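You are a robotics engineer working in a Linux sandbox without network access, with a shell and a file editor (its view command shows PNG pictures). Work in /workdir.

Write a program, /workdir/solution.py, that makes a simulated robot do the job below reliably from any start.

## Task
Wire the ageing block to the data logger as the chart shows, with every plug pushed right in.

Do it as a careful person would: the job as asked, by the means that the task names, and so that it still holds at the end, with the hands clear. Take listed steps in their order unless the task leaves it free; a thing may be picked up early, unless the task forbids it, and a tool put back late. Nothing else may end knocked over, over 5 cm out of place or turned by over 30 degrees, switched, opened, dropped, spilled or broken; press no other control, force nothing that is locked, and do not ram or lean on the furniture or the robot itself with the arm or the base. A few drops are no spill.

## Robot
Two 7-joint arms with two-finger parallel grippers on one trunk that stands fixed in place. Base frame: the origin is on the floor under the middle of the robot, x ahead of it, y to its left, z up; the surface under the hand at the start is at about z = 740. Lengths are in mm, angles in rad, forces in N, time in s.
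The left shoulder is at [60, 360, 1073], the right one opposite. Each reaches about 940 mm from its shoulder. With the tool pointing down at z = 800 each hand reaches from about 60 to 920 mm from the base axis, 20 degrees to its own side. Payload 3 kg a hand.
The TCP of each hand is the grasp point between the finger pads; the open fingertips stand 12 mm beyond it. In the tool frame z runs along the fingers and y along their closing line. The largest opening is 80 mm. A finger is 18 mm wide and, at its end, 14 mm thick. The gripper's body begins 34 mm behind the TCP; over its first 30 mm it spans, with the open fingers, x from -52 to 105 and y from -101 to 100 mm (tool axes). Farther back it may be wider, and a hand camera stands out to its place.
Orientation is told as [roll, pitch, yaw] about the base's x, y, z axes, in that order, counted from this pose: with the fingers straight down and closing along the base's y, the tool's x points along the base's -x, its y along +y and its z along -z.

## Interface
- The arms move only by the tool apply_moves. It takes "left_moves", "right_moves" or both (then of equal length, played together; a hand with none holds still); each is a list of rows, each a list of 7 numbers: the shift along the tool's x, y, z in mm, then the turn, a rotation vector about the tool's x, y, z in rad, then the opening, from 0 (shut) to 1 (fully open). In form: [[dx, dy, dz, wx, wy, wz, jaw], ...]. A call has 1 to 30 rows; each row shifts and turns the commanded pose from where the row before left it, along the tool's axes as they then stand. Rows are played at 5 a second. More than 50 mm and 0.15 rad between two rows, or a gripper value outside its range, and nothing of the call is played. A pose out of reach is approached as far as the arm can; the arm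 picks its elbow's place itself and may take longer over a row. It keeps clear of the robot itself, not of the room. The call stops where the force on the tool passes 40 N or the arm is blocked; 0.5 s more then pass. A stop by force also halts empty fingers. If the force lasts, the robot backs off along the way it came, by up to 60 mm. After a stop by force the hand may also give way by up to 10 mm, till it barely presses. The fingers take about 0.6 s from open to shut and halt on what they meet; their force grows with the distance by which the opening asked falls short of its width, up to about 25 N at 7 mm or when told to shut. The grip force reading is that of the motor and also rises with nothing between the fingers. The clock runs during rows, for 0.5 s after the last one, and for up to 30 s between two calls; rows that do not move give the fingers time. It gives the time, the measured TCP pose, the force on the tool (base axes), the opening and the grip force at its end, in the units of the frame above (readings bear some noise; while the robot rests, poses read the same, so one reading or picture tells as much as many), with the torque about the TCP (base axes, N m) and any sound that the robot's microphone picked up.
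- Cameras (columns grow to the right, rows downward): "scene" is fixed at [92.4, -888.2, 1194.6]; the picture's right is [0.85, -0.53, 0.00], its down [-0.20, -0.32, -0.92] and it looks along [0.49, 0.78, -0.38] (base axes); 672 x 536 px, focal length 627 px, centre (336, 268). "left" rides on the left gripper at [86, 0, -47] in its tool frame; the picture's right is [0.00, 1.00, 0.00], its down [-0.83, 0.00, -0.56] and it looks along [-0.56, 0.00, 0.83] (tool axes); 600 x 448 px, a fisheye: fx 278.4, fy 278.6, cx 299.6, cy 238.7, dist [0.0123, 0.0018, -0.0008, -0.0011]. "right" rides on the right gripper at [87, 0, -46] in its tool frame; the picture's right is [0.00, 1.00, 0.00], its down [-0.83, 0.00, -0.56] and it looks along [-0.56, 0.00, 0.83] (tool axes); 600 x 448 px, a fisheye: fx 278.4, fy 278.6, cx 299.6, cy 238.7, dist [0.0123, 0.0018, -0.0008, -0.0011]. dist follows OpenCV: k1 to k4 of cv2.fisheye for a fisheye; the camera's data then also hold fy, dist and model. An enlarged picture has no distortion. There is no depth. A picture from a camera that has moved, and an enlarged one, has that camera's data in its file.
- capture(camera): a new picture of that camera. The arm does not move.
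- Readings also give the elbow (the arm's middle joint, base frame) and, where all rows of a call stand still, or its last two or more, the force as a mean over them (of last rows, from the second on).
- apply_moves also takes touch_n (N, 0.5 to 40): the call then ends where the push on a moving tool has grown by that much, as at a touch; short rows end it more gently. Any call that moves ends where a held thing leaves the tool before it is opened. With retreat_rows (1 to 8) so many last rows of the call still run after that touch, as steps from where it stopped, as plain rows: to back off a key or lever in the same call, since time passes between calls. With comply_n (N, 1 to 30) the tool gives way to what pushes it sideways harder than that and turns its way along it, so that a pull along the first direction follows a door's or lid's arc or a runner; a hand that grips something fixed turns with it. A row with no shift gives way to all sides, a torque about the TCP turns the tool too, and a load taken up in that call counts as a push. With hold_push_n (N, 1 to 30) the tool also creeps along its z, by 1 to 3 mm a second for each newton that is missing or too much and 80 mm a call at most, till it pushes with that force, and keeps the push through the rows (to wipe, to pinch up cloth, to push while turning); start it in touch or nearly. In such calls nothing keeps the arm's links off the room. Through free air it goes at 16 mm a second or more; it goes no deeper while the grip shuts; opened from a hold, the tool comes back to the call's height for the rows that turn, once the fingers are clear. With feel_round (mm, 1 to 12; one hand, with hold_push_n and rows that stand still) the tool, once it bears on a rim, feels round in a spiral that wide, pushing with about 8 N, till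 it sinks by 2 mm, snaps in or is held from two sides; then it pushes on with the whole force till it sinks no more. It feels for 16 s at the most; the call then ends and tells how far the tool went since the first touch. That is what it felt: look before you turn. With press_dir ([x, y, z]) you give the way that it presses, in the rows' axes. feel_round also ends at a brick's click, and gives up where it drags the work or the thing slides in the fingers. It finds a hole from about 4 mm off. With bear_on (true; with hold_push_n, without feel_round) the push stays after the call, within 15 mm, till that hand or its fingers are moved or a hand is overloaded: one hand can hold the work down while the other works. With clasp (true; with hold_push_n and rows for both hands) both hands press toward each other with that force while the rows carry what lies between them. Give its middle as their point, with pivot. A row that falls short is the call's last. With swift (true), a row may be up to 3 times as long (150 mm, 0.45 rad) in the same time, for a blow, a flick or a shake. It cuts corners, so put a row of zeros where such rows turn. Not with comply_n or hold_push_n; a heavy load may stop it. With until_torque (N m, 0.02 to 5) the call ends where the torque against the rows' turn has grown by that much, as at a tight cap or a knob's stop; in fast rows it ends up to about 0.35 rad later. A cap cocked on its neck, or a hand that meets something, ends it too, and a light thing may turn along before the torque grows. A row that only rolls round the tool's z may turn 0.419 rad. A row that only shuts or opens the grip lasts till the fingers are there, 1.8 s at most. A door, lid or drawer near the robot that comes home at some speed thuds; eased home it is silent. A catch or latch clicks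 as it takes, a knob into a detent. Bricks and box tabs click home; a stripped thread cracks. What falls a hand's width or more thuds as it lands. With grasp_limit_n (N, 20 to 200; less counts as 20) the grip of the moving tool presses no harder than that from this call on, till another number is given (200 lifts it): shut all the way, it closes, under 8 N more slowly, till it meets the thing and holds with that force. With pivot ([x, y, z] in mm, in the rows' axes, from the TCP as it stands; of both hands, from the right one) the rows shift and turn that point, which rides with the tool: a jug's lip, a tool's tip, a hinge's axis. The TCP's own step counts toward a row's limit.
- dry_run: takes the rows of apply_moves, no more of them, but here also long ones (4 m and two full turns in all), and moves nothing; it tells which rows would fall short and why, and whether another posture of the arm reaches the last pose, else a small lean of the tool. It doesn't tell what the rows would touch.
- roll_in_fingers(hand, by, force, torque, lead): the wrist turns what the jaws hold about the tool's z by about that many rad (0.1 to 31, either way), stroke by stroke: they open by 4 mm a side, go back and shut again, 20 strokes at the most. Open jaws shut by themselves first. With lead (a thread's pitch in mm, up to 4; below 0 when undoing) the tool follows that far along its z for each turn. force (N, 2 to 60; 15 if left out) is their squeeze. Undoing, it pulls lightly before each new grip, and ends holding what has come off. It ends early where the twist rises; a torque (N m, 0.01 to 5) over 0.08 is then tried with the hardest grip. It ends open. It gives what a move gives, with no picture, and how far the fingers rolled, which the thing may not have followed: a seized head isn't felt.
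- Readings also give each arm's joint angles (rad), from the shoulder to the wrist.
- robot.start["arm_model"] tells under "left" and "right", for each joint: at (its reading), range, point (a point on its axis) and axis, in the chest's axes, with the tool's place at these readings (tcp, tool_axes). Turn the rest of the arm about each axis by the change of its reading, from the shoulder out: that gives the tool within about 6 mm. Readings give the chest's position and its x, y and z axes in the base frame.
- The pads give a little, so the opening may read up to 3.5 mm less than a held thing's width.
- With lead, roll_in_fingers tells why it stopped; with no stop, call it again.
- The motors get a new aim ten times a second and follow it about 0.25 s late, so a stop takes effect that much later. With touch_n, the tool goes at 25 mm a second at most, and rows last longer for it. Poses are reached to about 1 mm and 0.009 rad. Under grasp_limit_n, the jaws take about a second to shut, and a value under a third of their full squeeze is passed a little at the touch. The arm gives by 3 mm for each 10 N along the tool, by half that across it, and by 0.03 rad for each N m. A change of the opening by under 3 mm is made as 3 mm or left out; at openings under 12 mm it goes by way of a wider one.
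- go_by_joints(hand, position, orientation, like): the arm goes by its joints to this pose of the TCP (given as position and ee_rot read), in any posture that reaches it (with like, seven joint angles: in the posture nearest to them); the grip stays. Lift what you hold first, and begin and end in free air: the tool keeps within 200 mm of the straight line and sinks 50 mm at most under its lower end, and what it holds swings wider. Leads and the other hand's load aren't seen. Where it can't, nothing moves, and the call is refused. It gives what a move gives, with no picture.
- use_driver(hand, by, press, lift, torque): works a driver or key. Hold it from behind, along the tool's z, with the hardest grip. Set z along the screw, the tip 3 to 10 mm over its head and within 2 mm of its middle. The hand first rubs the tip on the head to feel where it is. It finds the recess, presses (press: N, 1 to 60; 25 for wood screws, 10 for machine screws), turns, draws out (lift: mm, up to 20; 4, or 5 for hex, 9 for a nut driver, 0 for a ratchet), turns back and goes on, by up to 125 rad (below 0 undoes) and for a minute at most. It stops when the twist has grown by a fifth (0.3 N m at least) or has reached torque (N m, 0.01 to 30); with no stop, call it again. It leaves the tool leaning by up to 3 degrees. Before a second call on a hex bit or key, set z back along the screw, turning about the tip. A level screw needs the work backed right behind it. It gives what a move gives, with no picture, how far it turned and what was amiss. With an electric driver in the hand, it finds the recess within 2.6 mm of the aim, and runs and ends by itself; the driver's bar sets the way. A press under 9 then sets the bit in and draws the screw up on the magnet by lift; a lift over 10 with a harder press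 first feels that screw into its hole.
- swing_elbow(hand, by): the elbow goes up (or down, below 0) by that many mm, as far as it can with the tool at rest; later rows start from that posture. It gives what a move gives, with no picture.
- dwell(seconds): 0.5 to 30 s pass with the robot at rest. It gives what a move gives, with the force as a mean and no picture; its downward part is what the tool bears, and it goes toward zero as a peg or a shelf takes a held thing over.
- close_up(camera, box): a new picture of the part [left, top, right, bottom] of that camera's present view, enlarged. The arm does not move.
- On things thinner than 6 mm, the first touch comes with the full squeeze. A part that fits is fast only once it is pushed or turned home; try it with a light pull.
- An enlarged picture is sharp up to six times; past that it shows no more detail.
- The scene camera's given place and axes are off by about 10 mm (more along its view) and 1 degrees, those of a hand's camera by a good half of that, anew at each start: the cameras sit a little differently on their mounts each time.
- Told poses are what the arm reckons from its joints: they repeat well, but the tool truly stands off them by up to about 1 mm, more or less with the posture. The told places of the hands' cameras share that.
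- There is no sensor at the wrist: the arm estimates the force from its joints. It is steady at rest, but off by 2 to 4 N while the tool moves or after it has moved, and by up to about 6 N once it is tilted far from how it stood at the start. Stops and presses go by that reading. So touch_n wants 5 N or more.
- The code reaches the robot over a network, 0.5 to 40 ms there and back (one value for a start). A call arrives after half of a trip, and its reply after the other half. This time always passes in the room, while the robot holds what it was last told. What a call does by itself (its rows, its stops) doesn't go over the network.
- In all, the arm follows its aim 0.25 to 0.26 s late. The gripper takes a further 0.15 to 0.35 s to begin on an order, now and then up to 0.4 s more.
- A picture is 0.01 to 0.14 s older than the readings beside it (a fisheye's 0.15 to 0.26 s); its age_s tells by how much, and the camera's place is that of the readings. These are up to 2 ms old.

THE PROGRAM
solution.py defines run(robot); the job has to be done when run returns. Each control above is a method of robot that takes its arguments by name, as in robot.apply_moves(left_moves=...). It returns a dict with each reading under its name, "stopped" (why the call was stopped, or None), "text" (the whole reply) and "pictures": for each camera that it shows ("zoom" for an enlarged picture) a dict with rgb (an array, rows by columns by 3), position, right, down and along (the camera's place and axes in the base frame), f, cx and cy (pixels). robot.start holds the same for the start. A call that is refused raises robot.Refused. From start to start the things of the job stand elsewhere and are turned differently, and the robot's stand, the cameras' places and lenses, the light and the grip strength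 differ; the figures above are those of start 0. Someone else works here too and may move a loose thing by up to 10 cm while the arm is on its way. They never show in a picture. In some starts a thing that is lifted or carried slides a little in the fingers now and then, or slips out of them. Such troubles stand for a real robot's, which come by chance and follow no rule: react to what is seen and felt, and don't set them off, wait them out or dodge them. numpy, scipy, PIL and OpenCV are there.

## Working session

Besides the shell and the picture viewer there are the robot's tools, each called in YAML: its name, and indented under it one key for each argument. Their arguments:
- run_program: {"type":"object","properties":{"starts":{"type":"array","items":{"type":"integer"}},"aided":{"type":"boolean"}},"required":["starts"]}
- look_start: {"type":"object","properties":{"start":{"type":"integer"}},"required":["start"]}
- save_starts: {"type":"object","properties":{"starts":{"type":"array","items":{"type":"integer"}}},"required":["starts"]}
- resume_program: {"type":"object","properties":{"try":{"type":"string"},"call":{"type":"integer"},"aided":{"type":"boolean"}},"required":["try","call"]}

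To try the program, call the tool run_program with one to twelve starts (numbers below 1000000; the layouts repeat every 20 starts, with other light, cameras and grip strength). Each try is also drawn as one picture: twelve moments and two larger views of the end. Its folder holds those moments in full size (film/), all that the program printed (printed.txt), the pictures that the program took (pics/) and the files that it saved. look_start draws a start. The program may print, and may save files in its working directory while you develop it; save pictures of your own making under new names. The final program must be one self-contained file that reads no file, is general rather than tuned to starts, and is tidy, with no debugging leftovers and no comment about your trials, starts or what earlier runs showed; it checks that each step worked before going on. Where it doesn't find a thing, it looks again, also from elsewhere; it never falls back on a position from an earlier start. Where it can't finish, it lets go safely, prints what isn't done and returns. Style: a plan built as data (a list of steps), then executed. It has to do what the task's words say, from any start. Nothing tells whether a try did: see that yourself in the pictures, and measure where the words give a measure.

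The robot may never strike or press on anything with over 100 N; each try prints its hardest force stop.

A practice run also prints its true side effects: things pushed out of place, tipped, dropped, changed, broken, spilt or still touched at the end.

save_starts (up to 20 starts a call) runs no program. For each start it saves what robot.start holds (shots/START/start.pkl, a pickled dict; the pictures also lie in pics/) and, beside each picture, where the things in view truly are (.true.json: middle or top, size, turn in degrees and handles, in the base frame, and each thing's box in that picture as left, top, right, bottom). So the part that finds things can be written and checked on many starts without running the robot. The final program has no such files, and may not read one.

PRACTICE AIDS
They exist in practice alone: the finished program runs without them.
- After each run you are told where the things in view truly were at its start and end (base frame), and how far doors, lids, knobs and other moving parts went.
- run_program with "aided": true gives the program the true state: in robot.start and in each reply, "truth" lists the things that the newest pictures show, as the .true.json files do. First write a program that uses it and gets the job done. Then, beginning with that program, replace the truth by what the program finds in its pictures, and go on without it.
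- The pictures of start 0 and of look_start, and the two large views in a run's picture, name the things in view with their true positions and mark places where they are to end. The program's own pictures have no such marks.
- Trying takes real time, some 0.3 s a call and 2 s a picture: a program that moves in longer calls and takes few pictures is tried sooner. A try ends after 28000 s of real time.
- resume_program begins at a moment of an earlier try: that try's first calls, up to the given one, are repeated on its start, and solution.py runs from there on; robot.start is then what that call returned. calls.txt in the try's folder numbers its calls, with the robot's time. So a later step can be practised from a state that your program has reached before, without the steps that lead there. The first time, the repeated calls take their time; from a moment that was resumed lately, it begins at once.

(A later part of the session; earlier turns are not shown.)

```bash
cd /workdir; cat src/g_fetch.py
```

```text
# ---------------------------------------------------------------- getting hold of a plug

GRIP_HEIGHT = 16.2      # of the TCP over the face that a plug lies on
GRIP_OPENING, PINCH_OPENING, PASS_OPENING = 29.0, 16.0, 44.0
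HOVER = 85.0
PULL_HEIGHT = 26.0      # pinching fingers pass over loose plugs
CARRY_HEIGHT = 125.0    # a held plug passes over the logger
CORD_SPAN = 400.0       # how far a plug may be taken from the other one's socket
MEETING_HEIGHT = 200.0
MEETING_REACH = 480.0   # the hands need this much room before the trunk to meet


@dataclass
class Grip:
    """A way to hold a plug from above.  The default one, on a flat plug, is the one for plugging in."""
    hand: Hand
    about: float = 0.0      # the hand's yaw from the plug's heading
    lean: float = 20.0
    forward: float = -7.0   # the TCP from the middle of the plug's body

    def pose(self, plug, roll=0.0):
        up = -tool_axes(plug.heading, 0.0, roll)[:, 2]
        position = plug.centre + self.forward * ahead(plug.heading) + (GRIP_HEIGHT - plug.half[2]) * up
        return Pose(position, plug.heading + self.about, self.lean, -roll if self.about else roll)

    def on(self, plug):
        """The hand's pose; None if it is out of reach."""
        return self.hand.fitted(self.pose(plug))


def nose_grips(hand):
    """Grips on the broad faces of a plug's front, which leave its sides free for the other hand."""
    return [Grip(hand, 0.0, -20.0, 16.0), Grip(hand, 180.0, 20.0, 16.0)]


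def carrying_grips(hand):
    return [Grip(hand, 0.0, 0.0, 0.0), Grip(hand), Grip(hand, 180.0, 0.0, 0.0), Grip(hand, 180.0, 20.0, 7.0)]


def holds_plug(hand, on_side=False):
    """Whether the shut fingers stand as far apart as a plug is broad."""
    return abs(hand.width + 0.7 - (PLUG_HEIGHT if on_side else PLUG_WIDTH)) < 1.4


def trailed(plug, length, start, end):
    """Where a plug comes to lie when its cord, held `length` from it, is drawn from `start` to `end`."""
    def following(point, leader, slack):
        way = at_height(point, 0) - at_height(leader, 0)
        return point - way * max(0.0, 1.0 - slack / (np.linalg.norm(way) + 1e-9))

    back = PLUG_LENGTH / 2 + RELIEF_LENGTH
    centre, tail = plug.centre, plug.point(-back)
    for point in np.linspace(start, end, 12):
        tail = following(tail, point, length - back)
        centre = following(centre, tail, back)
    return Plug(plug.colour, centre, bearing(centre - tail)).lying()


class Fetcher(Bench):
    """The skills that get a plug off the table into a hand."""

    def __init__(self, robot):
        super().__init__(robot)
        self.held = None        # (grip, the plug as it was picked up) while a hand holds one
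        self.snags = []         # places on the table where a grip has failed
        self.felt = None        # a plug that the fingers found to lie otherwise than it looked
        self.goes = 0           # how often the present plug has been gone for

    def fetch(self, colour, socket, placers):
        """Get a plug of this colour into the first of the grips `placers` that can take it to the socket."""
        seat = self.seat(socket, gap=-8)
        for _ in range(6):
            table, plugs = self.find_plugs(colour)
            if not plugs:
                self.reel_in(colour)
                continue
            plugs = sorted(map(self.as_felt, plugs), key=lambda plug: np.linalg.norm(plug.centre - seat.centre))
            allowed, self.goes = 16 + 25 * self.goes, self.goes + 1
            plugs_free = [plug for plug in plugs if not self.snagged(plug.centre)]
            for placer, plug in product(placers, plugs_free):
                for grip in nose_grips(self.other(placer.hand)) if plug.on_side else [placer]:
                    if (self.in_the_way(table, grip, plug) < allowed and self.can_take(grip, plug, 4.0)
                            and self.can_bring(grip, plug, self.meeting(plug) if plug.on_side else seat)):
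                        self.pick(grip, plug)
                        if plug.on_side:
                            self.hand_over(placer)
                        return
            if not self.relay(table, plugs_free, placers[0]):
                self.draw_out(plugs, placers[0])
        raise Trouble(f"no {colour} plug could be brought within reach")

    def as_felt(self, plug):
        known = self.felt and np.linalg.norm((plug.centre - self.felt.centre)[:2]) < 12
        return plug.lying(self.felt.on_side) if known else plug

    @staticmethod
    def in_the_way(table, grip, plug):
        """The area of cords where the fingers come down beside a plug; infinite if anything bulkier lies there."""
        pose, free = grip.pose(plug), table.empty | table.taken_by(plug)
        anything, bulky = (
            table.outside(layer, pose.position + 9 * pose.axes[:, 2], plug.heading, 26, GRIP_OPENING + 31)
            for layer in (free, ~reshaped(~free, -8)))
        return anything if bulky < 12 else np.inf

    def snagged(self, point):
        return any(np.linalg.norm((point - snag)[:2]) < 8 for snag in self.snags)

    def can_take(self, grip, plug, margin):
        """Whether a hand reaches a plug on the table and has room there."""
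        pose = grip.on(plug)
        return bool(pose and grip.hand.fitted(pose.at(CARRY_HEIGHT))
                    and self.clearance([pose, pose.shifted(40 * UP)], GRIP_OPENING) > margin)

    def can_bring(self, grip, plug, place):
        start, end = grip.on(plug), grip.on(place)
        return bool(end) and self.manages(grip.hand, start.shifted(HOVER * UP), start, *self.haul(start, end), end)

    def tethered(self, colour, point, slack=0.0):
        """Whether a point is too far from the socket that holds the lead's other plug."""
        return any(np.linalg.norm(point - self.seat(socket).centre) > CORD_SPAN - slack
                   for socket, held in self.plugged.items() if held == colour)

    def pick(self, grip, plug):
        """Look at the plug once more from just above it, then take it."""
        hand = grip.hand
        view = self.look_from(hand, grip.on(plug).shifted(HOVER * UP), opening=GRIP_OPENING)
        seen, contrast = fit_plug(view, likeness(view.rgb / hand.shade, plug.colour), plug, (3, 3, 0, 5, 0))
        pose = grip.on(seen)
        self.snags.append(plug.centre)
        if contrast < 0.15 or pose is None:
            raise Trouble(f"the {plug.colour} plug is no longer where it was seen")
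        hand.move(pose.shifted(25 * UP), stride=15)
        hand.feel(pose, stride=5, touch_n=7, settle=1)
        if hand.tool[0][2] > pose.position[2] + 3.5:
            raise Trouble(f"the fingers met something above the {plug.colour} plug")
        hand.set_opening(0)
        if not holds_plug(hand, plug.on_side):
            width = hand.width
            if holds_plug(hand, not plug.on_side) and not self.felt:
                self.felt = seen.lying(not plug.on_side)
                self.snags.pop()
            hand.set_opening(max(GRIP_OPENING, width + 4))
            raise Trouble(f"the fingers shut to {width:.0f} mm, not as on the {plug.colour} plug that was seen")
        self.snags.pop()
        self.held, self.felt = (grip, seen), None
        self.lying[plug.colour] = [other for other in self.lying[plug.colour]
                                   if np.linalg.norm(other.centre - plug.centre) > 15]

    def haul(self, start, end):
        """The stations that take a held plug from one pose to over another, round the front of the boxes."""
        start, end = start.at(CARRY_HEIGHT), end.at(CARRY_HEIGHT)
        lane = min(box.middle[0] for box in self.boxes) - 130
        back, over = (pose.shifted([min(0.0, lane - pose.position[0]), 0, 0]) for pose in (start, end))
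        for route in ([start, end], [start, back, end]):
            poses = [pose for here, there in zip(route, route[1:]) for pose in here.steps_to(there, 20)]
            if self.clearance([pose.shifted(25 * (ahead(pose.yaw) - UP)) for pose in poses], PLUG_WIDTH) > 5:
                return route
        return [start, back, over, end]

    def carry(self, place):
        """Bring the held plug to over a place."""
        grip, plug = self.held
        if grip.on(place) is None:
            raise Trouble(f"the {grip.hand.name} hand does not reach where the {plug.colour} plug is to go")
        grip.hand.move(*self.haul(grip.hand.pose, grip.on(place)), stride=25, settle=2)
        if grip.hand.width < PLUG_HEIGHT - 3:
            raise Trouble(f"the {plug.colour} plug has left the fingers")

    @staticmethod
    def lay_down(hand, pose):
        """Let go on the table, and open wide on the way up so that no cord stays caught between the fingers."""
        hand.feel(pose.shifted(25 * UP), stride=15)
        hand.feel(pose, stride=5, touch_n=7)
        hand.set_opening(max(hand.width + 9, 26))
        hand.move(hand.pose.shifted(50 * UP), stride=20)
        hand.move(hand.pose.shifted(30 * UP), opening=FULL_OPENING, settle=3)

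    def put_down(self, spot):
        grip, plug = self.held
        spot = spot.lying(plug.on_side)
        self.lying[spot.colour].insert(0, spot)
        self.carry(spot)
        self.held = None
        self.lay_down(grip.hand, grip.on(spot).shifted(UP))

    def relay(self, table, plugs, taker):
        """Move a plug, held any way round, to a bare spot where `taker` works; tells whether that could be done."""
        grips = [grip for pair in zip(*map(carrying_grips, (taker.hand, self.other(taker.hand)))) for grip in pair]
        holds = [(grip, plug) for grip, plug in product(grips, plugs)
                 if self.can_take(grip, plug, 4.0) and self.in_the_way(table, grip, plug) < np.inf]
        table = holds and self.map_round(self.forecourt)
        if not table:
            return False
        spots = [Plug(plugs[0].colour, self.forecourt + [forward, left, 0], heading).lying()
                 for forward, left, heading in product(range(-90, 91, 18), range(-340, 341, 20), (-30, 0, 30))]
        spots.sort(key=lambda spot: 4 * table.outside(table.bare, spot.centre, spot.heading, 64, 68)
                   + table.outside(table.bare, spot.centre, spot.heading, 110, 100)
                   + 4 * abs(spot.heading) + np.linalg.norm(spot.centre - plugs[0].centre))
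        spots = list(islice((spot for spot in spots if not self.tethered(spot.colour, spot.centre)
                             and self.can_take(taker, spot, 20.0)), 150))
        for grip, plug in holds:
            turners = nose_grips(self.other(taker.hand)) if plug.on_side else [taker]
            for spot in islice((spot for spot in spots if self.can_take(grip, spot, 10.0)
                                and any(self.can_take(turner, spot, 10.0) for turner in turners)), 3):
                if self.can_bring(grip, plug, spot) and (grip.hand is taker.hand or self.can_bring(taker, spot, spot)):
                    self.pick(grip, plug)
                    self.put_down(spot)
                    return True
        return False

    # ------------------------------------------------------------ from hand to hand

    def meeting(self, plug):
        """The place in the air where both hands take hold of a plug."""
        x, y, _ = self.forecourt
        return replace(plug, centre=at_height((max(x, MEETING_REACH), y), MEETING_HEIGHT), heading=0.0)

    def at_meeting(self, grip, plug):
        """A hand's pose there.  Each is rolled to its own side, so that the two stand at right angles."""
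        return replace(grip.pose(self.meeting(plug), -45.0 * grip.hand.side), yaw=-grip.about * grip.hand.side)

    @staticmethod
    def aside(hand, pose):
        """A station between a hand's home and its pose at the meeting place."""
        return replace(pose.shifted([0, 260 * hand.side, 80]), roll=pose.roll / 2)

    def join(self, taker):
        """Bring the held plug to the meeting place, where the other hand takes hold of it too."""
        giver, plug = self.held
        self.carry(replace(plug, centre=self.forecourt, heading=0.0))
        giver.hand.move(giver.on(self.meeting(plug)), self.at_meeting(giver, plug), stride=25)
        pose = self.at_meeting(taker, replace(plug, on_side=not plug.on_side))
        taker.hand.move(self.aside(taker.hand, pose), pose.backed(80), pose.backed(35), opening=PASS_OPENING)
        stopped = taker.hand.feel(pose, stride=5, touch_n=9, settle=1)
        if not stopped:
            taker.hand.set_opening(0)
        if stopped or not PLUG_HEIGHT - 2 < taker.hand.width < PLUG_WIDTH + 2:
            self.part(taker.hand)
            raise Trouble(f"the {taker.hand.name} hand did not get hold of the {plug.colour} plug in the other one")

    def part(self, leaver):
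        """One hand lets go at the meeting place and leaves; the other one rights itself."""
        leaver.set_opening(PASS_OPENING)
        pose = leaver.pose
        leaver.move(pose.backed(80), stride=20)
        leaver.move(self.aside(leaver, pose), leaver.home)
        leaver.unwind()
        keeper = self.other(leaver)
        keeper.move(replace(keeper.pose, roll=0.0))

    def hand_over(self, taker):
        """A plug that lay on its side is flat in the hand that takes it from the side."""
        giver, plug = self.held
        self.join(taker)
        self.held = taker, Plug(plug.colour, self.forecourt, 0.0).lying()
        self.part(giver.hand)
        self.check_hold()

    def level(self):
        """The other hand squares the plug by its broad faces while the fingers take a new hold."""
        hand = self.held[0].hand
        self.join(nose_grips(self.other(hand))[0])
        hand.set_opening(GRIP_OPENING)
        hand.set_opening(0)
        self.part(self.other(hand))
        self.check_hold()

    def check_hold(self):
        grip, plug = self.held
        if not holds_plug(grip.hand):
            raise Trouble(f"the {plug.colour} plug does not lie square in the {grip.hand.name} hand")

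    # ------------------------------------------------------------ by the cord

    def pinches(self, table, course):
        """(cost, hand, pose, length of cord up to the plug, its heading there) for places to pinch a cord."""
        free = table.bare | table.under(course)
        for index in range(3, len(course), 2):
            (point, heading), length = course[index], 32 + 6 * index
            for hand in self.hands.values() if not self.snagged(point) else ():
                for skew, about, lean in product((0, -25, 25, -45, 45), (0, 180), (0, 20)):
                    pose = hand.fitted(Pose(at_height(point, 13.5 + lean / 10), heading + skew + about, lean))
                    if pose and self.clearance([pose, pose.shifted(40 * UP)], PINCH_OPENING) > 5:
                        litter = table.outside(free, point, pose.yaw, 24, PINCH_OPENING + 30)
                        yield abs(skew) + 2 * litter, hand, pose, length, heading
                        break

    def awkwardness(self, table, free, spot, taker):
        """How badly a plug would lie at a spot."""
        room = min(30.0, self.clearance([taker.pose(spot)], GRIP_OPENING))
        reach = 0 if taker.on(spot) else 40 if Grip(self.other(taker.hand)).on(spot) else 100
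        return (5 * (30 - room) + reach + table.outside(free, spot.centre, spot.heading, 60, 70) / 6
                + table.outside(table.top, spot.centre - [50, 0, 0], 0, 100, 100) / 15)

    def can_pull_to(self, hand, end):
        fitted = hand.fitted(end)
        return fitted and abs(fitted.yaw - end.yaw) < 1 and end.position[0] > 260 and self.clearance([end], 0) > 4

    def pulls(self, table, plug, taker):
        """(cost, hand, stations, spot): for the best few pinches, the straight pulls that do most good."""
        course = table.cord(plug)[:50]
        free = table.bare | table.taken_by(plug) | table.under(course[:40])
        pinches = [(cost + 0.3 * length, hand, pose, length, heading)
                   for cost, hand, pose, length, heading in self.pinches(table, course)]
        for cost, hand, pinch, length, heading in sorted(pinches, key=lambda pinch: pinch[0])[:6]:
            rated = []
            for turn in range(-150, 181, 30):
                for distance in range(40, 281, 30):
                    end = pinch.at(PULL_HEIGHT).shifted(-distance * ahead(heading + turn))
                    if not self.can_pull_to(hand, end) or self.tethered(plug.colour, end.position, length - 40):
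                        break
                    spot = trailed(plug, length, pinch.position, end.position)
                    if np.linalg.norm(spot.centre - plug.centre) > 25:
                        rated.append((cost + 0.4 * (distance + abs(turn)) + self.awkwardness(table, free, spot, taker),
                                      hand, [pinch, pinch.at(PULL_HEIGHT), end], spot))
            yield from sorted(rated, key=lambda pull: pull[0])[:2]

    def rakes(self, table, plug, taker):
        """(cost, hand, stations, spot): strokes of the shut fingers that draw a plug along by its side."""
        free = table.bare | table.taken_by(plug)
        for hand, side, skew, distance in product(self.hands.values(), (90, -90), range(-30, 31, 10), (60, 100)):
            yaw = plug.heading + side + skew
            start = hand.fitted(Pose(at_height(plug.point(-8) + (22 + abs(skew) / 5) * ahead(yaw), 20), yaw, 20))
            if start and not self.snagged(start.position) and self.clearance([start, start.shifted(40 * UP)], 0) > 2:
                end = start.shifted(-distance * ahead(yaw))
                spot = replace(plug, centre=plug.centre - distance * ahead(yaw))
                if self.can_pull_to(hand, end) and not self.tethered(plug.colour, spot.centre):
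                    litter = table.outside(free | table.hidden, start.position + 4 * ahead(yaw), yaw, 22, 32)
                    yield (120 + abs(skew) + litter / 2 + 0.4 * distance + self.awkwardness(table, free, spot, taker),
                           hand, [start, end], spot)

    def draw_out(self, plugs, taker):
        """Bring a plug that the hands cannot get at toward the open."""
        table = self.map_round(plugs[0].centre - [70, 0, 0])
        ways = [(*way, skill) for plug in plugs if table
                for planner, skill in ((self.pulls, self.pull), (self.rakes, self.rake))
                for way in planner(table, plug, taker)]
        for _, hand, stations, spot, skill in sorted(ways, key=lambda way: way[0]):
            if skill(hand, *stations):
                self.lying[spot.colour] = [spot]
                return
        self.snags.clear()
        raise Trouble(f"the {plugs[0].colour} lead lies where the hands get at neither plug nor cord")

    def reel_in(self, colour):
        """Follow a lead from its socket to where it goes out of sight, and draw that part toward the boxes."""
        seats = [self.seat(socket, colour) for socket, held in self.plugged.items() if held == colour]
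        table = seats and self.map_round(seats[0].centre - [140, 0, 0])
        course = table.cord(seats[0]) if table else []
        pulls = []
        for cost, hand, pinch, length, _ in self.pinches(table, course) if course else ():
            for forward, left in product(range(-20, 61, 20), range(-400, 401, 25)):
                end = replace(pinch, position=at_height(self.forecourt + [forward, left, 0], 60))
                gain = (end.position - pinch.position)[0] + 0.3 * abs((end.position - pinch.position)[1])
                if length > 6 * len(course) - 90 and gain > 50 and np.linalg.norm(end.position - seats[0].centre) < length - 25:
                    pulls.append((cost / 4 - gain, hand, pinch, end))
        for _, hand, pinch, end in sorted(pulls, key=lambda pull: pull[0])[:60]:
            if self.can_pull_to(hand, end.at(17)) and self.pull(hand, pinch, pinch.at(60).shifted([20, 0, 0]), end):
                return
        raise Trouble(f"no loose {colour} plug was found")

    def reach_down(self, hand, opening, start, *stations):
        """Bring the fingers down to the table for a stroke; tells whether the arm can make that stroke."""
        if not self.manages(hand, start.shifted(HOVER * UP), start, *stations):
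            return False
        self.snags.append(start.position)
        self.travel(hand, start.shifted(HOVER * UP), opening=opening)
        hand.move(start.shifted(20 * UP), stride=12)
        hand.feel(start, stride=5, touch_n=7)
        return True

    def pull(self, hand, pinch, *stations):
        """Pinch a cord and take it through some stations; tells whether the arm could do that."""
        if not self.reach_down(hand, PINCH_OPENING, pinch, *stations):
            return False
        hand.set_opening(0)
        if hand.width > 1.0:
            hand.feel(*stations, stride=15, touch_n=9)
        self.lay_down(hand, hand.pose.at(17))
        return True

    def rake(self, hand, start, end):
        if not self.reach_down(hand, 0, start, end):
            return False
        if hand.tool[0][2] < start.position[2] + 3:
            hand.feel(end, stride=15, touch_n=9)
        hand.move(hand.pose.shifted(10 * ahead(start.yaw) + 5 * UP), hand.pose.shifted(HOVER * UP), stride=20)
        return True
```

```bash
cd /workdir; cat src/h_wiring.py src/i_plan.py; cat devrun.py
```

```text
# ---------------------------------------------------------------- plugging in

RELEASE_OPENING = 27.0
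HOLD_FORCE = 28.0
SEATED_GAP = 2.5        # a plug that is seen farther from the face is not right in
STRAY_LIMIT = 46.0      # how far from its place the logger may be left
HAND_GAP = 15.0         # between the two arms

# A plug jams when it is over 2 degrees askew, and its cord tends to tip it nose up in the fingers.
# It is offered with each of these changes of lean, and squared up by the other hand at each None.
LEANS = [1.0, None, 1.0, -2.0, None, 1.0]


class Wirer(Fetcher):
    """The skills that get a plug into its socket."""

    def __init__(self, robot):
        super().__init__(robot)
        self.proud = {}         # socket: how far its plug stands out

    def unfinished(self):
        """(colour, socket) for each plug that is not known to be right in."""
        return [(colour, socket) for colour, sockets in self.wiring.items() for socket in sockets
                if socket not in self.plugged or socket in self.proud]

    def connect(self, colour, socket):
        if (colour, socket) not in self.unfinished():
            return
        self.make_room(socket)
        if socket in self.proud:
            self.unplug(socket)
        else:
            self.fetch(colour, socket, self.placers(socket))
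        self.insert(socket)
        self.goes, self.snags = 0, []

    def placers(self, socket):
        """The grips that reach a socket.  At the logger, the first leaves the other hand room to hold it."""
        if socket in self.block.sockets:
            first = self.hand_for(self.seat(socket).centre)
        else:
            first = self.hands["left" if self.logger.sockets.index(socket) < 3 else "right"]
        grips = [grip for grip in (Grip(first), Grip(self.other(first))) if grip.on(self.seat(socket, gap=-8))]
        if not grips:
            raise Trouble(f"neither hand reaches socket {socket}")
        return grips

    def unplug(self, socket):
        """Draw out a plug that stands proud, so that it can be put in afresh."""
        grip, colour = self.placers(socket)[0], self.plugged[socket]
        hand = grip.hand
        self.relocate(hand, self.box_of(socket))
        pose = grip.on(self.seat(socket, gap=self.proud[socket]))
        if pose is None:
            raise Trouble(f"the hand no longer gets to socket {socket}")
        self.travel(hand, pose.at(CARRY_HEIGHT), opening=RELEASE_OPENING)
        hand.move(pose.shifted(25 * UP), stride=15)
        hand.move(pose, stride=5, touch_n=9)
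        hand.set_opening(0)
        del self.plugged[socket], self.proud[socket]
        if not holds_plug(hand):
            raise Trouble(f"there is no plug to take hold of at socket {socket}")
        self.held = grip, Plug(colour, self.forecourt, 0.0).lying()
        hand.move(pose.shifted(-30 * ahead(pose.yaw)), stride=5)

    def crowding(self, logger, sockets):
        """For each socket, how much more room the hand needs beside the other box."""
        boxes, grip = ((self.block, logger), (logger, self.block)), Grip(self.hands["left"])
        return np.array([max(0.0, 8.0 - least_gap(grip.pose(box.seat(socket)).solids(0)[:1], other.solids()[:1]))
                         for socket in sockets for box, other in boxes if socket in box.sockets])

    def make_room(self, socket):
        """The hand is wider than a socket row's margin, so the other box must not stand too proud."""
        waiting = [socket] + [other for box in self.boxes for other in box.sockets if other not in self.plugged]
        weights = np.r_[10.0, np.full(len(waiting) - 1, 2.0)]
        for _ in range(10):
            if self.crowding(self.logger, [socket])[0] < 3.0:
                return
            self.nudge(lambda logger: weights @ self.crowding(logger, waiting) + self.strayed(logger) ** 2 / 80)
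        raise Trouble(f"there is no room for the hand at socket {socket}")

    def strayed(self, logger):
        """How far the logger is from its first place; a degree of turn counts as 2 mm."""
        return np.linalg.norm([np.linalg.norm(logger.centre - self.logger_start.centre),
                               2.0 * (logger.heading - self.logger_start.heading)], 4)

    def restore_logger(self):
        for _ in range(6):
            if self.strayed(self.logger) < STRAY_LIMIT:
                return
            self.nudge(self.strayed)
        raise Trouble("the logger is not back in its place")

    def strokes(self, cost):
        """(cost afterwards, hand, side, left, length) for the strokes that the logger could be given."""
        others = [solid for thing in (self.block, self.chart) for solid in thing.solids()]
        room = min(4.0, least_gap(self.logger.solids(), others))
        farthest = max(self.logger.centre[0], self.logger_start.centre[0] + STRAY_LIMIT - 8) + 1
        for side, left in [*product((0, 180), range(-80, 81, 20)), *product((90, -90), range(-45, 46, 15))]:
            hand = next((hand for hand in (self.hands["right"], self.hands["left"])
                         if self.can_stroke(hand, side, left, 24)), None)
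            logger = self.logger
            for length in range(4, 100, 4) if hand else ():
                logger = logger.pushed(side, left, 4)
                if least_gap(logger.solids(), others) < room or logger.centre[0] > farthest:
                    break
                yield cost(logger) + 0.05 * length, hand, side, left, length

    def can_stroke(self, hand, *stroke):
        start, end = self.logger.stroke(hand, *stroke)
        return hand.fitted(start.at(SAFE_HEIGHT)) and hand.fitted(end) and self.clearance([start], 0) > 1

    def nudge(self, cost):
        """One stroke of the shut fingers against the logger, the one that lowers `cost` most."""
        self.relocate(self.hands["right"], self.logger)
        best = min(self.strokes(cost), key=lambda stroke: stroke[0], default=None)
        if best is None or best[0] >= cost(self.logger):
            raise Trouble("the logger cannot be shifted the way it has to go")
        _, hand, side, left, length = best
        start, end = self.logger.stroke(hand, side, left, min(length, 32 if self.can_stroke(hand, side, left, 32) else 24))
        self.travel(hand, start.at(SAFE_HEIGHT), opening=0)
        hand.move(start, stride=10, touch_n=12)
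        hand.feel(end, stride=4)
        hand.unlock()
        eased = replace(hand.pose, position=hand.tool[0] - 4 * ahead(self.logger.heading + side))
        hand.move(eased, eased.at(SAFE_HEIGHT), stride=20)
        self.relocate(hand, self.logger)

    def holds(self, hand, socket):
        """Routes to poses in which a hand's open fingers bear on the logger's lid beside the other hand, best first."""
        logger, placer = self.logger, self.other(hand)
        forward, left = ahead(logger.heading), leftward(logger.heading)
        line = (logger.socket(socket) - logger.middle) @ left
        taken = placer.solids(Grip(placer).pose(logger.seat(socket, gap=5)), PLUG_WIDTH)
        obstacles = self.obstacles()
        choices = product(range(-80, 81, 20), (-48, -40, -30, -15, 0, 15, 30), (0, -25, 25), range(0, 360, 15))
        for side, lean, depth, yaw in sorted(choices, key=lambda hold: abs(hold[0] - line) + 1.5 * abs(hold[1]) + abs(hold[2]) / 5):
            tips = 47 * np.abs(leftward(yaw))
            pose = hand.fitted(Pose(at_height(logger.centre + depth * forward + side * left, BOX_HEIGHT + 14),
                                    logger.heading + yaw, lean))
            if pose is None or abs(depth) + tips[0] > 48 or abs(side) + tips[1] > 93:
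                continue
            over = pose.shifted(35 * UP)
            route = [over.shifted(hand.side * 220 * left + 30 * UP), over, pose]
            if (hand.fitted(over) and least_gap(hand.solids(pose, FULL_OPENING), taken) > HAND_GAP
                    and least_gap(pose.solids(FULL_OPENING)[:4], obstacles) > 5
                    and all(least_gap(hand.solids(step, FULL_OPENING), taken) > HAND_GAP
                            and least_gap(step.solids(FULL_OPENING), obstacles) > 5 for step in hand.path(route[:2], 40, 30))):
                yield route

    def hold_logger(self, hand, socket):
        """Press the logger down with one hand; returns that hand's way back, or None if it has no room."""
        for aside, over, pose in islice(self.holds(hand, socket), 12):
            if hand.manages([aside, over, pose]):
                hand.move(aside, over, pose.shifted(10 * UP), opening=FULL_OPENING)
                hand.feel(pose.shifted(-6 * UP), stride=3, touch_n=8)
                hand.bear_down(HOLD_FORCE)
                return [over, aside, hand.home]
        return None

    def insert(self, socket):
        _, plug = self.held
        for lean in LEANS:
            if lean is None:
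                self.level()
            elif self.offer(socket, lean):
                return
        raise Trouble(f"the {plug.colour} plug did not snap into socket {socket}")

    def sight(self, hand, box):
        """See exactly where a box is, past the plug in the hand."""
        start = hand.pose
        for left, rise in ((0, 22), (45, 30), (-45, 30), (0, 0), (0, 55)):
            hand.move(start.shifted(left * leftward(box.heading) + rise * UP), stride=25, settle=2)
            if self.note_boxes(hand.look(), box):
                return
        raise Trouble(f"the {box.name} is not where it was")

    def offer(self, socket, lean):
        """One go at pushing the held plug home; tells whether it was heard to snap in."""
        grip, plug = self.held
        hand, helper = grip.hand, self.other(grip.hand)
        self.carry(self.seat(socket, gap=60))
        self.sight(hand, self.box_of(socket))
        home, way = grip.on(self.seat(socket)), ahead(self.box_of(socket).heading)
        if home is None or self.crowding(self.logger, [socket])[0] > 7.0:
            raise Trouble(f"the hand no longer gets to socket {socket}")
        home = replace(home, lean=home.lean + lean)
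        gate = home.shifted(-38 * way)
        hand.move(gate.at(CARRY_HEIGHT), gate.shifted(15 * UP), gate, gate.shifted(16 * way), stride=10, settle=1)
        way_back = socket in self.logger.sockets and self.hold_logger(helper, socket)
        hand.feel_for_hole(way)
        gap = (home.position - hand.tool[0]) @ way
        entered = gap < 8 or gap < PIN_LENGTH and "sank" in (hand.reply["stopped"] or "")
        snapped = entered and self.push_home(hand, way, firm=bool(way_back) or socket in self.block.sockets)
        if snapped:
            self.plugged[socket], self.held = plug.colour, None
            self.let_go(hand, way)
        else:
            hand.move(hand.pose.shifted(-30 * way), stride=5)
        if way_back:
            helper.move(*way_back)
            helper.unwind()
        return snapped

    @staticmethod
    def push_home(hand, way, firm):
        """One push from where the pins have entered, and more of them if the box stands firm."""
        start = hand.pose
        for depth in (10, 13, 16) if firm else (11,):
            if hand.heard("snap") or hand.feel(start.shifted(depth * way), stride=6 if firm else 20, settle=1):
                break
        return hand.heard("snap")

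    @staticmethod
    def let_go(hand, way):
        hand.move(replace(hand.pose, position=hand.tool[0] + 0.5 * way), settle=1)
        hand.set_opening(RELEASE_OPENING)
        hand.move(hand.pose.shifted(40 * UP - 8 * way), stride=12)

    def gaps(self, box, back, lean):
        """For the sockets of a box in which the right plug is seen: how far it stands out."""
        hand = self.hand_for(box.middle)
        pose = Pose(at_height(box.middle - back * ahead(box.heading), 160), box.heading, lean)
        view = self.look_from(hand, pose, opening=FULL_OPENING)
        if not self.note_boxes(view, box):
            self.relocate(hand, box)
            return {}
        gaps = {}
        for socket in set(box.sockets) & set(self.plugged):
            seat = self.seat(socket, self.plugged[socket])
            plug, contrast = fit_plug(view, likeness(view.rgb / hand.shade, seat.colour),
                                      self.seat(socket, seat.colour, 4), (6, 0.5, 0.2, 1, 1))
            if contrast > 0.12:
                gaps[socket] = (seat.centre - plug.centre) @ seat.axes[:, 0]
        return gaps

    def inspect(self):
        """Look along both socket rows; a plug that is in doubt is looked at from elsewhere too."""
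        for sockets in (self.block.sockets, self.logger.sockets):
            gaps = {socket: np.inf for socket in sockets if socket in self.plugged}
            for back, lean in ((70, 15), (40, 0), (100, 25)):
                if any(gap > SEATED_GAP for gap in gaps.values()):
                    for socket, gap in self.gaps(self.box_of(sockets[0]), back, lean).items():
                        gaps[socket] = min(gaps[socket], gap)
            for socket, gap in gaps.items():
                self.proud.pop(socket, None)
                if gap == np.inf:
                    print(f"the {self.plugged.pop(socket)} plug is no longer in socket {socket}")
                elif gap > SEATED_GAP:
                    print(f"the plug in socket {socket} stands out by {gap:.0f} mm")
                    self.proud[socket] = gap

    def recover(self):
        """Put back whatever a hand still holds, bring both hands clear and see where the logger is."""
        holder = self.held and self.held[0].hand
        if holder and holder.width < PLUG_HEIGHT - 3:
            self.held = holder = None
        for hand in self.hands.values():
            hand.unlock()
            if hand is not holder:
                if hand.opening == 0 and hand.width > 1.0:
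                    hand.set_opening(hand.width + 6)
                hand.feel(hand.pose.at(max(SAFE_HEIGHT, hand.pose.position[2] - TABLE)), stride=15)
                self.park(hand)
        if holder:
            holder.feel(replace(holder.pose.shifted(-20 * ahead(holder.pose.yaw)), roll=0.0), stride=10)
            self.put_down(self.held[1])
        if self.logger_start:
            self.relocate(self.hands["right"], self.logger)

    def withdraw(self):
        """Bring the hands clear; a plug that could not be put back is set down where it is."""
        if self.held:
            hand, self.held = self.held[0].hand, None
            hand.feel(hand.pose.at(GRIP_HEIGHT), stride=10, touch_n=7)
            hand.set_opening(hand.width + 9)
        for hand in self.hands.values():
            self.park(hand)


# ---------------------------------------------------------------- the plan

SURVEY = [("calibrate", "left"), ("calibrate", "right"), ("study_chart",), ("survey_leads",)]
CHECKS = [("restore_logger",), ("inspect",)]
REMEDIES = [("recover",), ("recover",), ("withdraw",)]
ROUNDS, TRIES = 4, 3
PATIENCE = 3000.0       # seconds after which no further plug is begun


def wiring_steps(bench):
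    """The leads nearest the boxes go first, each to the nearer box first.

    A lead that lies crosswise goes first to the box behind its plugs, or its bend would swing off the table.
    """
    def order(connection):
        colour, socket = connection
        plug, *_ = bench.lying.get(colour) or [Plug(colour, bench.forecourt + [0, 999, 0], 0.0)]
        way = bench.seat(socket).centre - plug.centre
        return (abs(plug.centre[1] - bench.forecourt[1]), colour,
                way @ ahead(plug.heading) if abs(plug.heading) > 50 else np.linalg.norm(way))

    return [("connect", *connection) for connection in sorted(bench.unfinished(), key=order)]


def works(bench, step):
    name, *arguments = step
    try:
        getattr(bench, name)(*arguments)
        return True
    except (Trouble, bench.refusal) as trouble:
        print(f"{' '.join(step)}: {trouble}")
        return False


def attempt(bench, step):
    """Carry out one step, tidying up after each failure; tells whether it worked."""
    for _ in range(TRIES):
        if works(bench, step):
            return True
        for remedy in REMEDIES:
            if works(bench, remedy):
                break
    return False


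def wire(bench):
    """Go through the plan till every plug is seen to be in; returns what is left undone."""
    for step in SURVEY:
        if not attempt(bench, step):
            return [f"nothing is wired, as the step '{' '.join(step)}' failed"]
    for _ in range(ROUNDS):
        for step in wiring_steps(bench):
            if bench.clock < PATIENCE:
                attempt(bench, step)
        undone = [f"the step '{step[0]}' failed" for step in CHECKS if not attempt(bench, step)]
        undone += [f"the {colour} plug is not right in socket {socket}" for colour, socket in bench.unfinished()]
        if not undone or bench.clock > PATIENCE:
            break
    return undone


def run(robot):
    bench = Wirer(robot)
    undone = wire(bench)
    if not attempt(bench, ("withdraw",)):
        undone.append("the hands are not clear")
    print("not done: " + "; ".join(undone) if undone else "done: every plug snapped in and is seen in its socket")
"""dev driver"""
import sys,time; sys.path.insert(0,'/workdir')
from rec import *
import core
from core import *
np.set_printoptions(precision=1,suppress=True)
def LL(*a): L(*[round(float(x),2) if isinstance(x,(float,np.floating)) else x for x in a])
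core.L=LL
def P(*a): L('!!',*a)
core.print=P
def show(x):
    return x.name if isinstance(x,Hand) else (x.hand.name,x.about,x.lean) if isinstance(x,Grip) else (x.centre,round(float(x.heading)),'SIDE'*x.on_side) if isinstance(x,Plug) else (x.position,round(float(x.yaw)),x.lean) if isinstance(x,Pose) else x if isinstance(x,(str,float)) else ''
def trace(name):
    f=getattr(Wirer,name)
    def g(s,*a,**k):
        LL('  >',name,*map(show,a))
        o=f(s,*a,**k)
        if name=='pick' and s.hands['left'].robot.truth and PEEK: a[0].hand.look()
        return o
    setattr(Wirer,name,g)
PEEK=True
for n in('pick','pull','put_down','nudge','level','hand_over','reel_in','offer','unplug','recover','rake'): trace(n)
_look=Hand.look
def look(h,box=None):
    v=_look(h,box)
    if h.opening==0 and h.width>15:
        for t in h.robot.truth:
            if 'plug' in t['name'] and np.linalg.norm(np.array(t['centre'])-v.tool[0])<30:
                A=body_axes(h.pose.yaw); LL('  > held',(np.array(t['centre'])-v.tool[0])@A-[11,0,-9.7],t['tilt']-90)
    return v
Hand.look=look
def dev(robot,resume=None,stop=999,prep=None,patience=1500):
    core.PATIENCE=patience
    r=Rec(robot); t0=time.time(); L('T0',time.strftime('%H:%M:%S')); k=[0]; B=[]
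    W=core.Wirer; att=core.attempt
    def mk(_):
        core.Wirer=W
        if resume: r.start=pickle.load(open('/workdir/shots/0/start.pkl','rb'))
        b=W(r)
        if resume:
            fresh=b; b=restore(r,*resume); k[0]=resume[1]; core.SURVEY=[]
            for n,v in vars(fresh).items():
                if not hasattr(b,n): setattr(b,n,v)
        if prep: prep(b)
        B.append(b); return b
    class Stop(Exception): pass
    def at(b,s):
        if k[0]>=stop: raise Stop
        if b.wiring and b.lying: checkpoint(b,r,k[0])
        k[0]+=1; L('==',s,'t',max(h.reply.get('time_s',0) for h in b.hands.values()))
        o=att(b,s)
        if not o: P('FAILED',s)
        return o
    core.Wirer=mk; core.attempt=at
    try: core.run(r)
    except Stop: pass
    b=B[0]
    P('plugged',''.join(sorted(b.plugged)),'strayed',b.logger_start and round(b.strayed(b.logger)),'real',round(time.time()-t0),'cpu',round(time.process_time()),time.strftime('%H:%M:%S'))
    print(len(b.plugged))
_gaps=Wirer.gaps
def gaps(s,*a):
    o=_gaps(s,*a); LL('  > gaps',{k:round(float(v),1) for k,v in sorted(o.items())}); return o
Wirer.gaps=gaps

_stroke=Box.stroke
_travel=Wirer.travel
def travel(s,h,g,**k):
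    if traceback.extract_stack()[-2].name=='nudge':
        f=sys._getframe(1).f_locals; LL('  > stroke',h.name,f['side'],f['left'],f['length'],'from',s.logger.centre[:2],s.logger.heading,'crowd',s.crowding(s.logger,'12DE'))
    return _travel(s,h,g,**k)
Wirer.travel=travel
def begin(robot):
    r=Rec(robot); L('T0',time.strftime('%H:%M:%S')); b=Wirer(r)
    for s in SURVEY[:3]: assert attempt(b,s)
    return r,b
def startno(): return int(os.getcwd().split('start')[-1])
```

```bash
cd /workdir; cat lg lgn sm2 ov2.py rec.py | head -150; ls runs | tail -15; ls runs/038* | head -40
```

```text
#!/bin/bash
# lg run from to
sed -n "$2,$3p" /workdir/runs/$1/log.txt | sed 's/stopped in row \([0-9]*\) ([a-z]* hand): the force on the tool changed.*/TOUCH\1/; s/stopped in row \([0-9]*\) ([a-z]* hand): the force on the tool passed its limit at \([0-9]*\).*/FORCE\2/; s/, /,/g; s/; the commanded pose is now the measured one//; s/stopped in row [0-9]* ([a-z]* hand): //; s/array//g' | cut -c1-${4:-170}
#!/bin/bash
# lgn run fromcall tocall [width]
f=/workdir/runs/$1/log.txt; a=$(grep -n "^#$2 " $f | cut -d: -f1); b=$(grep -n "^#$3 " $f | cut -d: -f1); ./lg $1 $a ${b:-99999} ${4:-150} | grep -v ' dry every'
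#!/bin/bash
# compact: per step, the actions and troubles
for d in /workdir/runs/$1*; do python - $d <<'P'
import sys,re,os
d=sys.argv[1]; out=''; k=0
ab=dict(pick='p',pull='u',put_down='d',nudge='n',level='L',hand_over='H',reel_in='R',offer='o',unplug='X',recover='r',rake='k')
msgs={}
for l in open(d+'/log.txt'):
    if l.startswith('== checkpoint'): k=int(l.split()[2])
    elif l.startswith("== ("):
        w=re.findall(r"'(\w+)'",l)[:-0 or None]
        if k: out+=f' {k}:'+(w[1][:3]+w[2] if w[0]=='connect' else w[0][:4])+'='
    elif l.startswith('  > '): out+=ab.get(l.split()[1],'')
    elif 'passed its limit' in l: out+='F'
    elif l.startswith('!! FAILED'): out+='#'
    elif l.startswith('!! ') and 'chart:' not in l and 'plugged' not in l and not l.startswith('!! done'):
        m=re.sub(r'\d+|red|yellow|green|blue|black','',l.split(': ',1)[-1].strip())[:90]; out+='!%s'%chr(97+msgs.setdefault(m,len(msgs))).upper().replace('','')+'.'
    elif l.startswith('!! plugged'): out+=' | '+' '.join(l.split()[2:7])
print(os.path.basename(d)[4:],out); 
for m,i in msgs.items(): print('     ',chr(65+i),m)
P
done
"""ov2.py run:from-to ... : maps with marks, skipping duplicates"""
from ov import *
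import re
ims=[]
for a in sys.argv[1:]:
    run,_,rg=a.partition(':'); T=Tr(run); lo,hi=map(int,rg.split('-'))
    lines=open(f'runs/{run}/log.txt').read().split('\n')
    for i,l in enumerate(lines):
        if 'find_plugs/map_round capture' in l and lo<=int(l.split()[0][1:])<=hi:
            n=int(l.split()[0][1:]); im,px=flat(T,n,560,380); txt=''
            for l in lines[i+1:]:
                if 'find_plugs/map_round capture' in l: break
                if l.startswith('  > ') and 'held' not in l and 'expect' not in l:
                    pts=[[float(x) for x in m.replace(',',' ').split()] for m in re.findall(r'\[([^\]]*)\]',l)]; txt+=' '+l.split()[1]
                    for p in pts: cv2.circle(im,px(p),5,(255,0,255) if 'pull' in l else (255,255,0) if 'pick' in l else (0,0,0),2)
                    if len(pts)>1: cv2.line(im,px(pts[0]),px(pts[1]),(255,0,255),1)
            cv2.putText(im,txt,(4,355),0,.55,(0,255,255),2)
            ims.append(im)
mont(ims[:16],'v/m.png',4 if len(ims)>6 else 3,300 if len(ims)>6 else 0)
"""dev: robot proxy that logs and records"""
import pickle,numpy as np,os,time,builtins,sys,traceback
LOG=open('log.txt','a',buffering=1)
def L(*a): print(*a,file=LOG)
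class Rec:
    def __init__(s,robot):
        s._r=robot; s.start=robot.start; s.Refused=robot.Refused; s.n=0; s.npic=0; s.truth=[]
        s.f=open('rec.pkl','wb'); pickle.dump(('start',{},dict(robot.start)),s.f)
    def __getattr__(s,name):
        fn=getattr(s._r,name)
        def call(**k):
            o=fn(**k); s.n+=1
            pickle.dump((name,k,o),s.f); s.f.flush()
            who=[f.name for f in traceback.extract_stack()[:-1] if f.filename.endswith('core.py') and f.name not in('move','feel','fly','look','run','look_from','travel')][-2:]
            if name=='apply_moves':
                h='left' if 'left_moves' in k else 'right'
                L(f'#{s.n}','/'.join(who),h[0],len(k[h+'_moves']),o[h+'_position'],np.degrees(o[h+'_ee_rot']).round().astype(int).tolist(),'F',o[h+'_force'],'w',o[h+'_gripper_width'],o['stopped'] or '',[l for l in o['text'].split('\n') if 'sound' in l or 'heard' in l or 'felt' in l or 'short' in l] or '')
            elif name=='dry_run': L(f'#{s.n}','dry',o['text'][:150])
            elif name=='go_by_joints': L(f'#{s.n}','/'.join(who),name,o[k['hand']+'_position'],o[k['hand']+'_joint angles'])
            else: L(f'#{s.n}','/'.join(who),name,k.get('camera',''))
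            s.truth=o.get('truth',s.truth)
            return o
        return call
def checkpoint(b,r,tag):
    for h in b.hands.values(): h.robot=None
    b.refusal=None
    rep={n:h.reply for n,h in b.hands.items()}
    pickle.dump((r.n,b),open(f'state_{tag}.pkl','wb'))
    for h in b.hands.values(): h.robot=r
    b.refusal=r.Refused
    L(f'== checkpoint {tag} call {r.n}')
def restore(r,tr,tag):
    r.n,b=pickle.load(open(f'/workdir/runs/{tr}/state_{tag}.pkl','rb'))
    for h in b.hands.values(): h.robot=r
    b.refusal=r.Refused
    return b
035_start51
036_start44
037_start44
038_start66
038_start68
038_start69
038_start71
038_start72
038_start73
038_start74
038_start75
038_start76
038_start77
038_start78
038_start79
runs/038_start66:
calls.txt
film
film.png
log.txt
pics
printed.txt
rec.pkl
solution.py
state_10.pkl
state_11.pkl
state_12.pkl
state_13.pkl
state_14.pkl
state_15.pkl
state_16.pkl
state_4.pkl
state_5.pkl
state_6.pkl
state_7.pkl
state_8.pkl
state_9.pkl

runs/038_start68:
calls.txt
film
film.png
log.txt
pics
printed.txt
rec.pkl
solution.py
state_10.pkl
state_11.pkl
state_12.pkl
state_13.pkl
state_14.pkl
state_15.pkl
state_16.pkl
state_17.pkl
```

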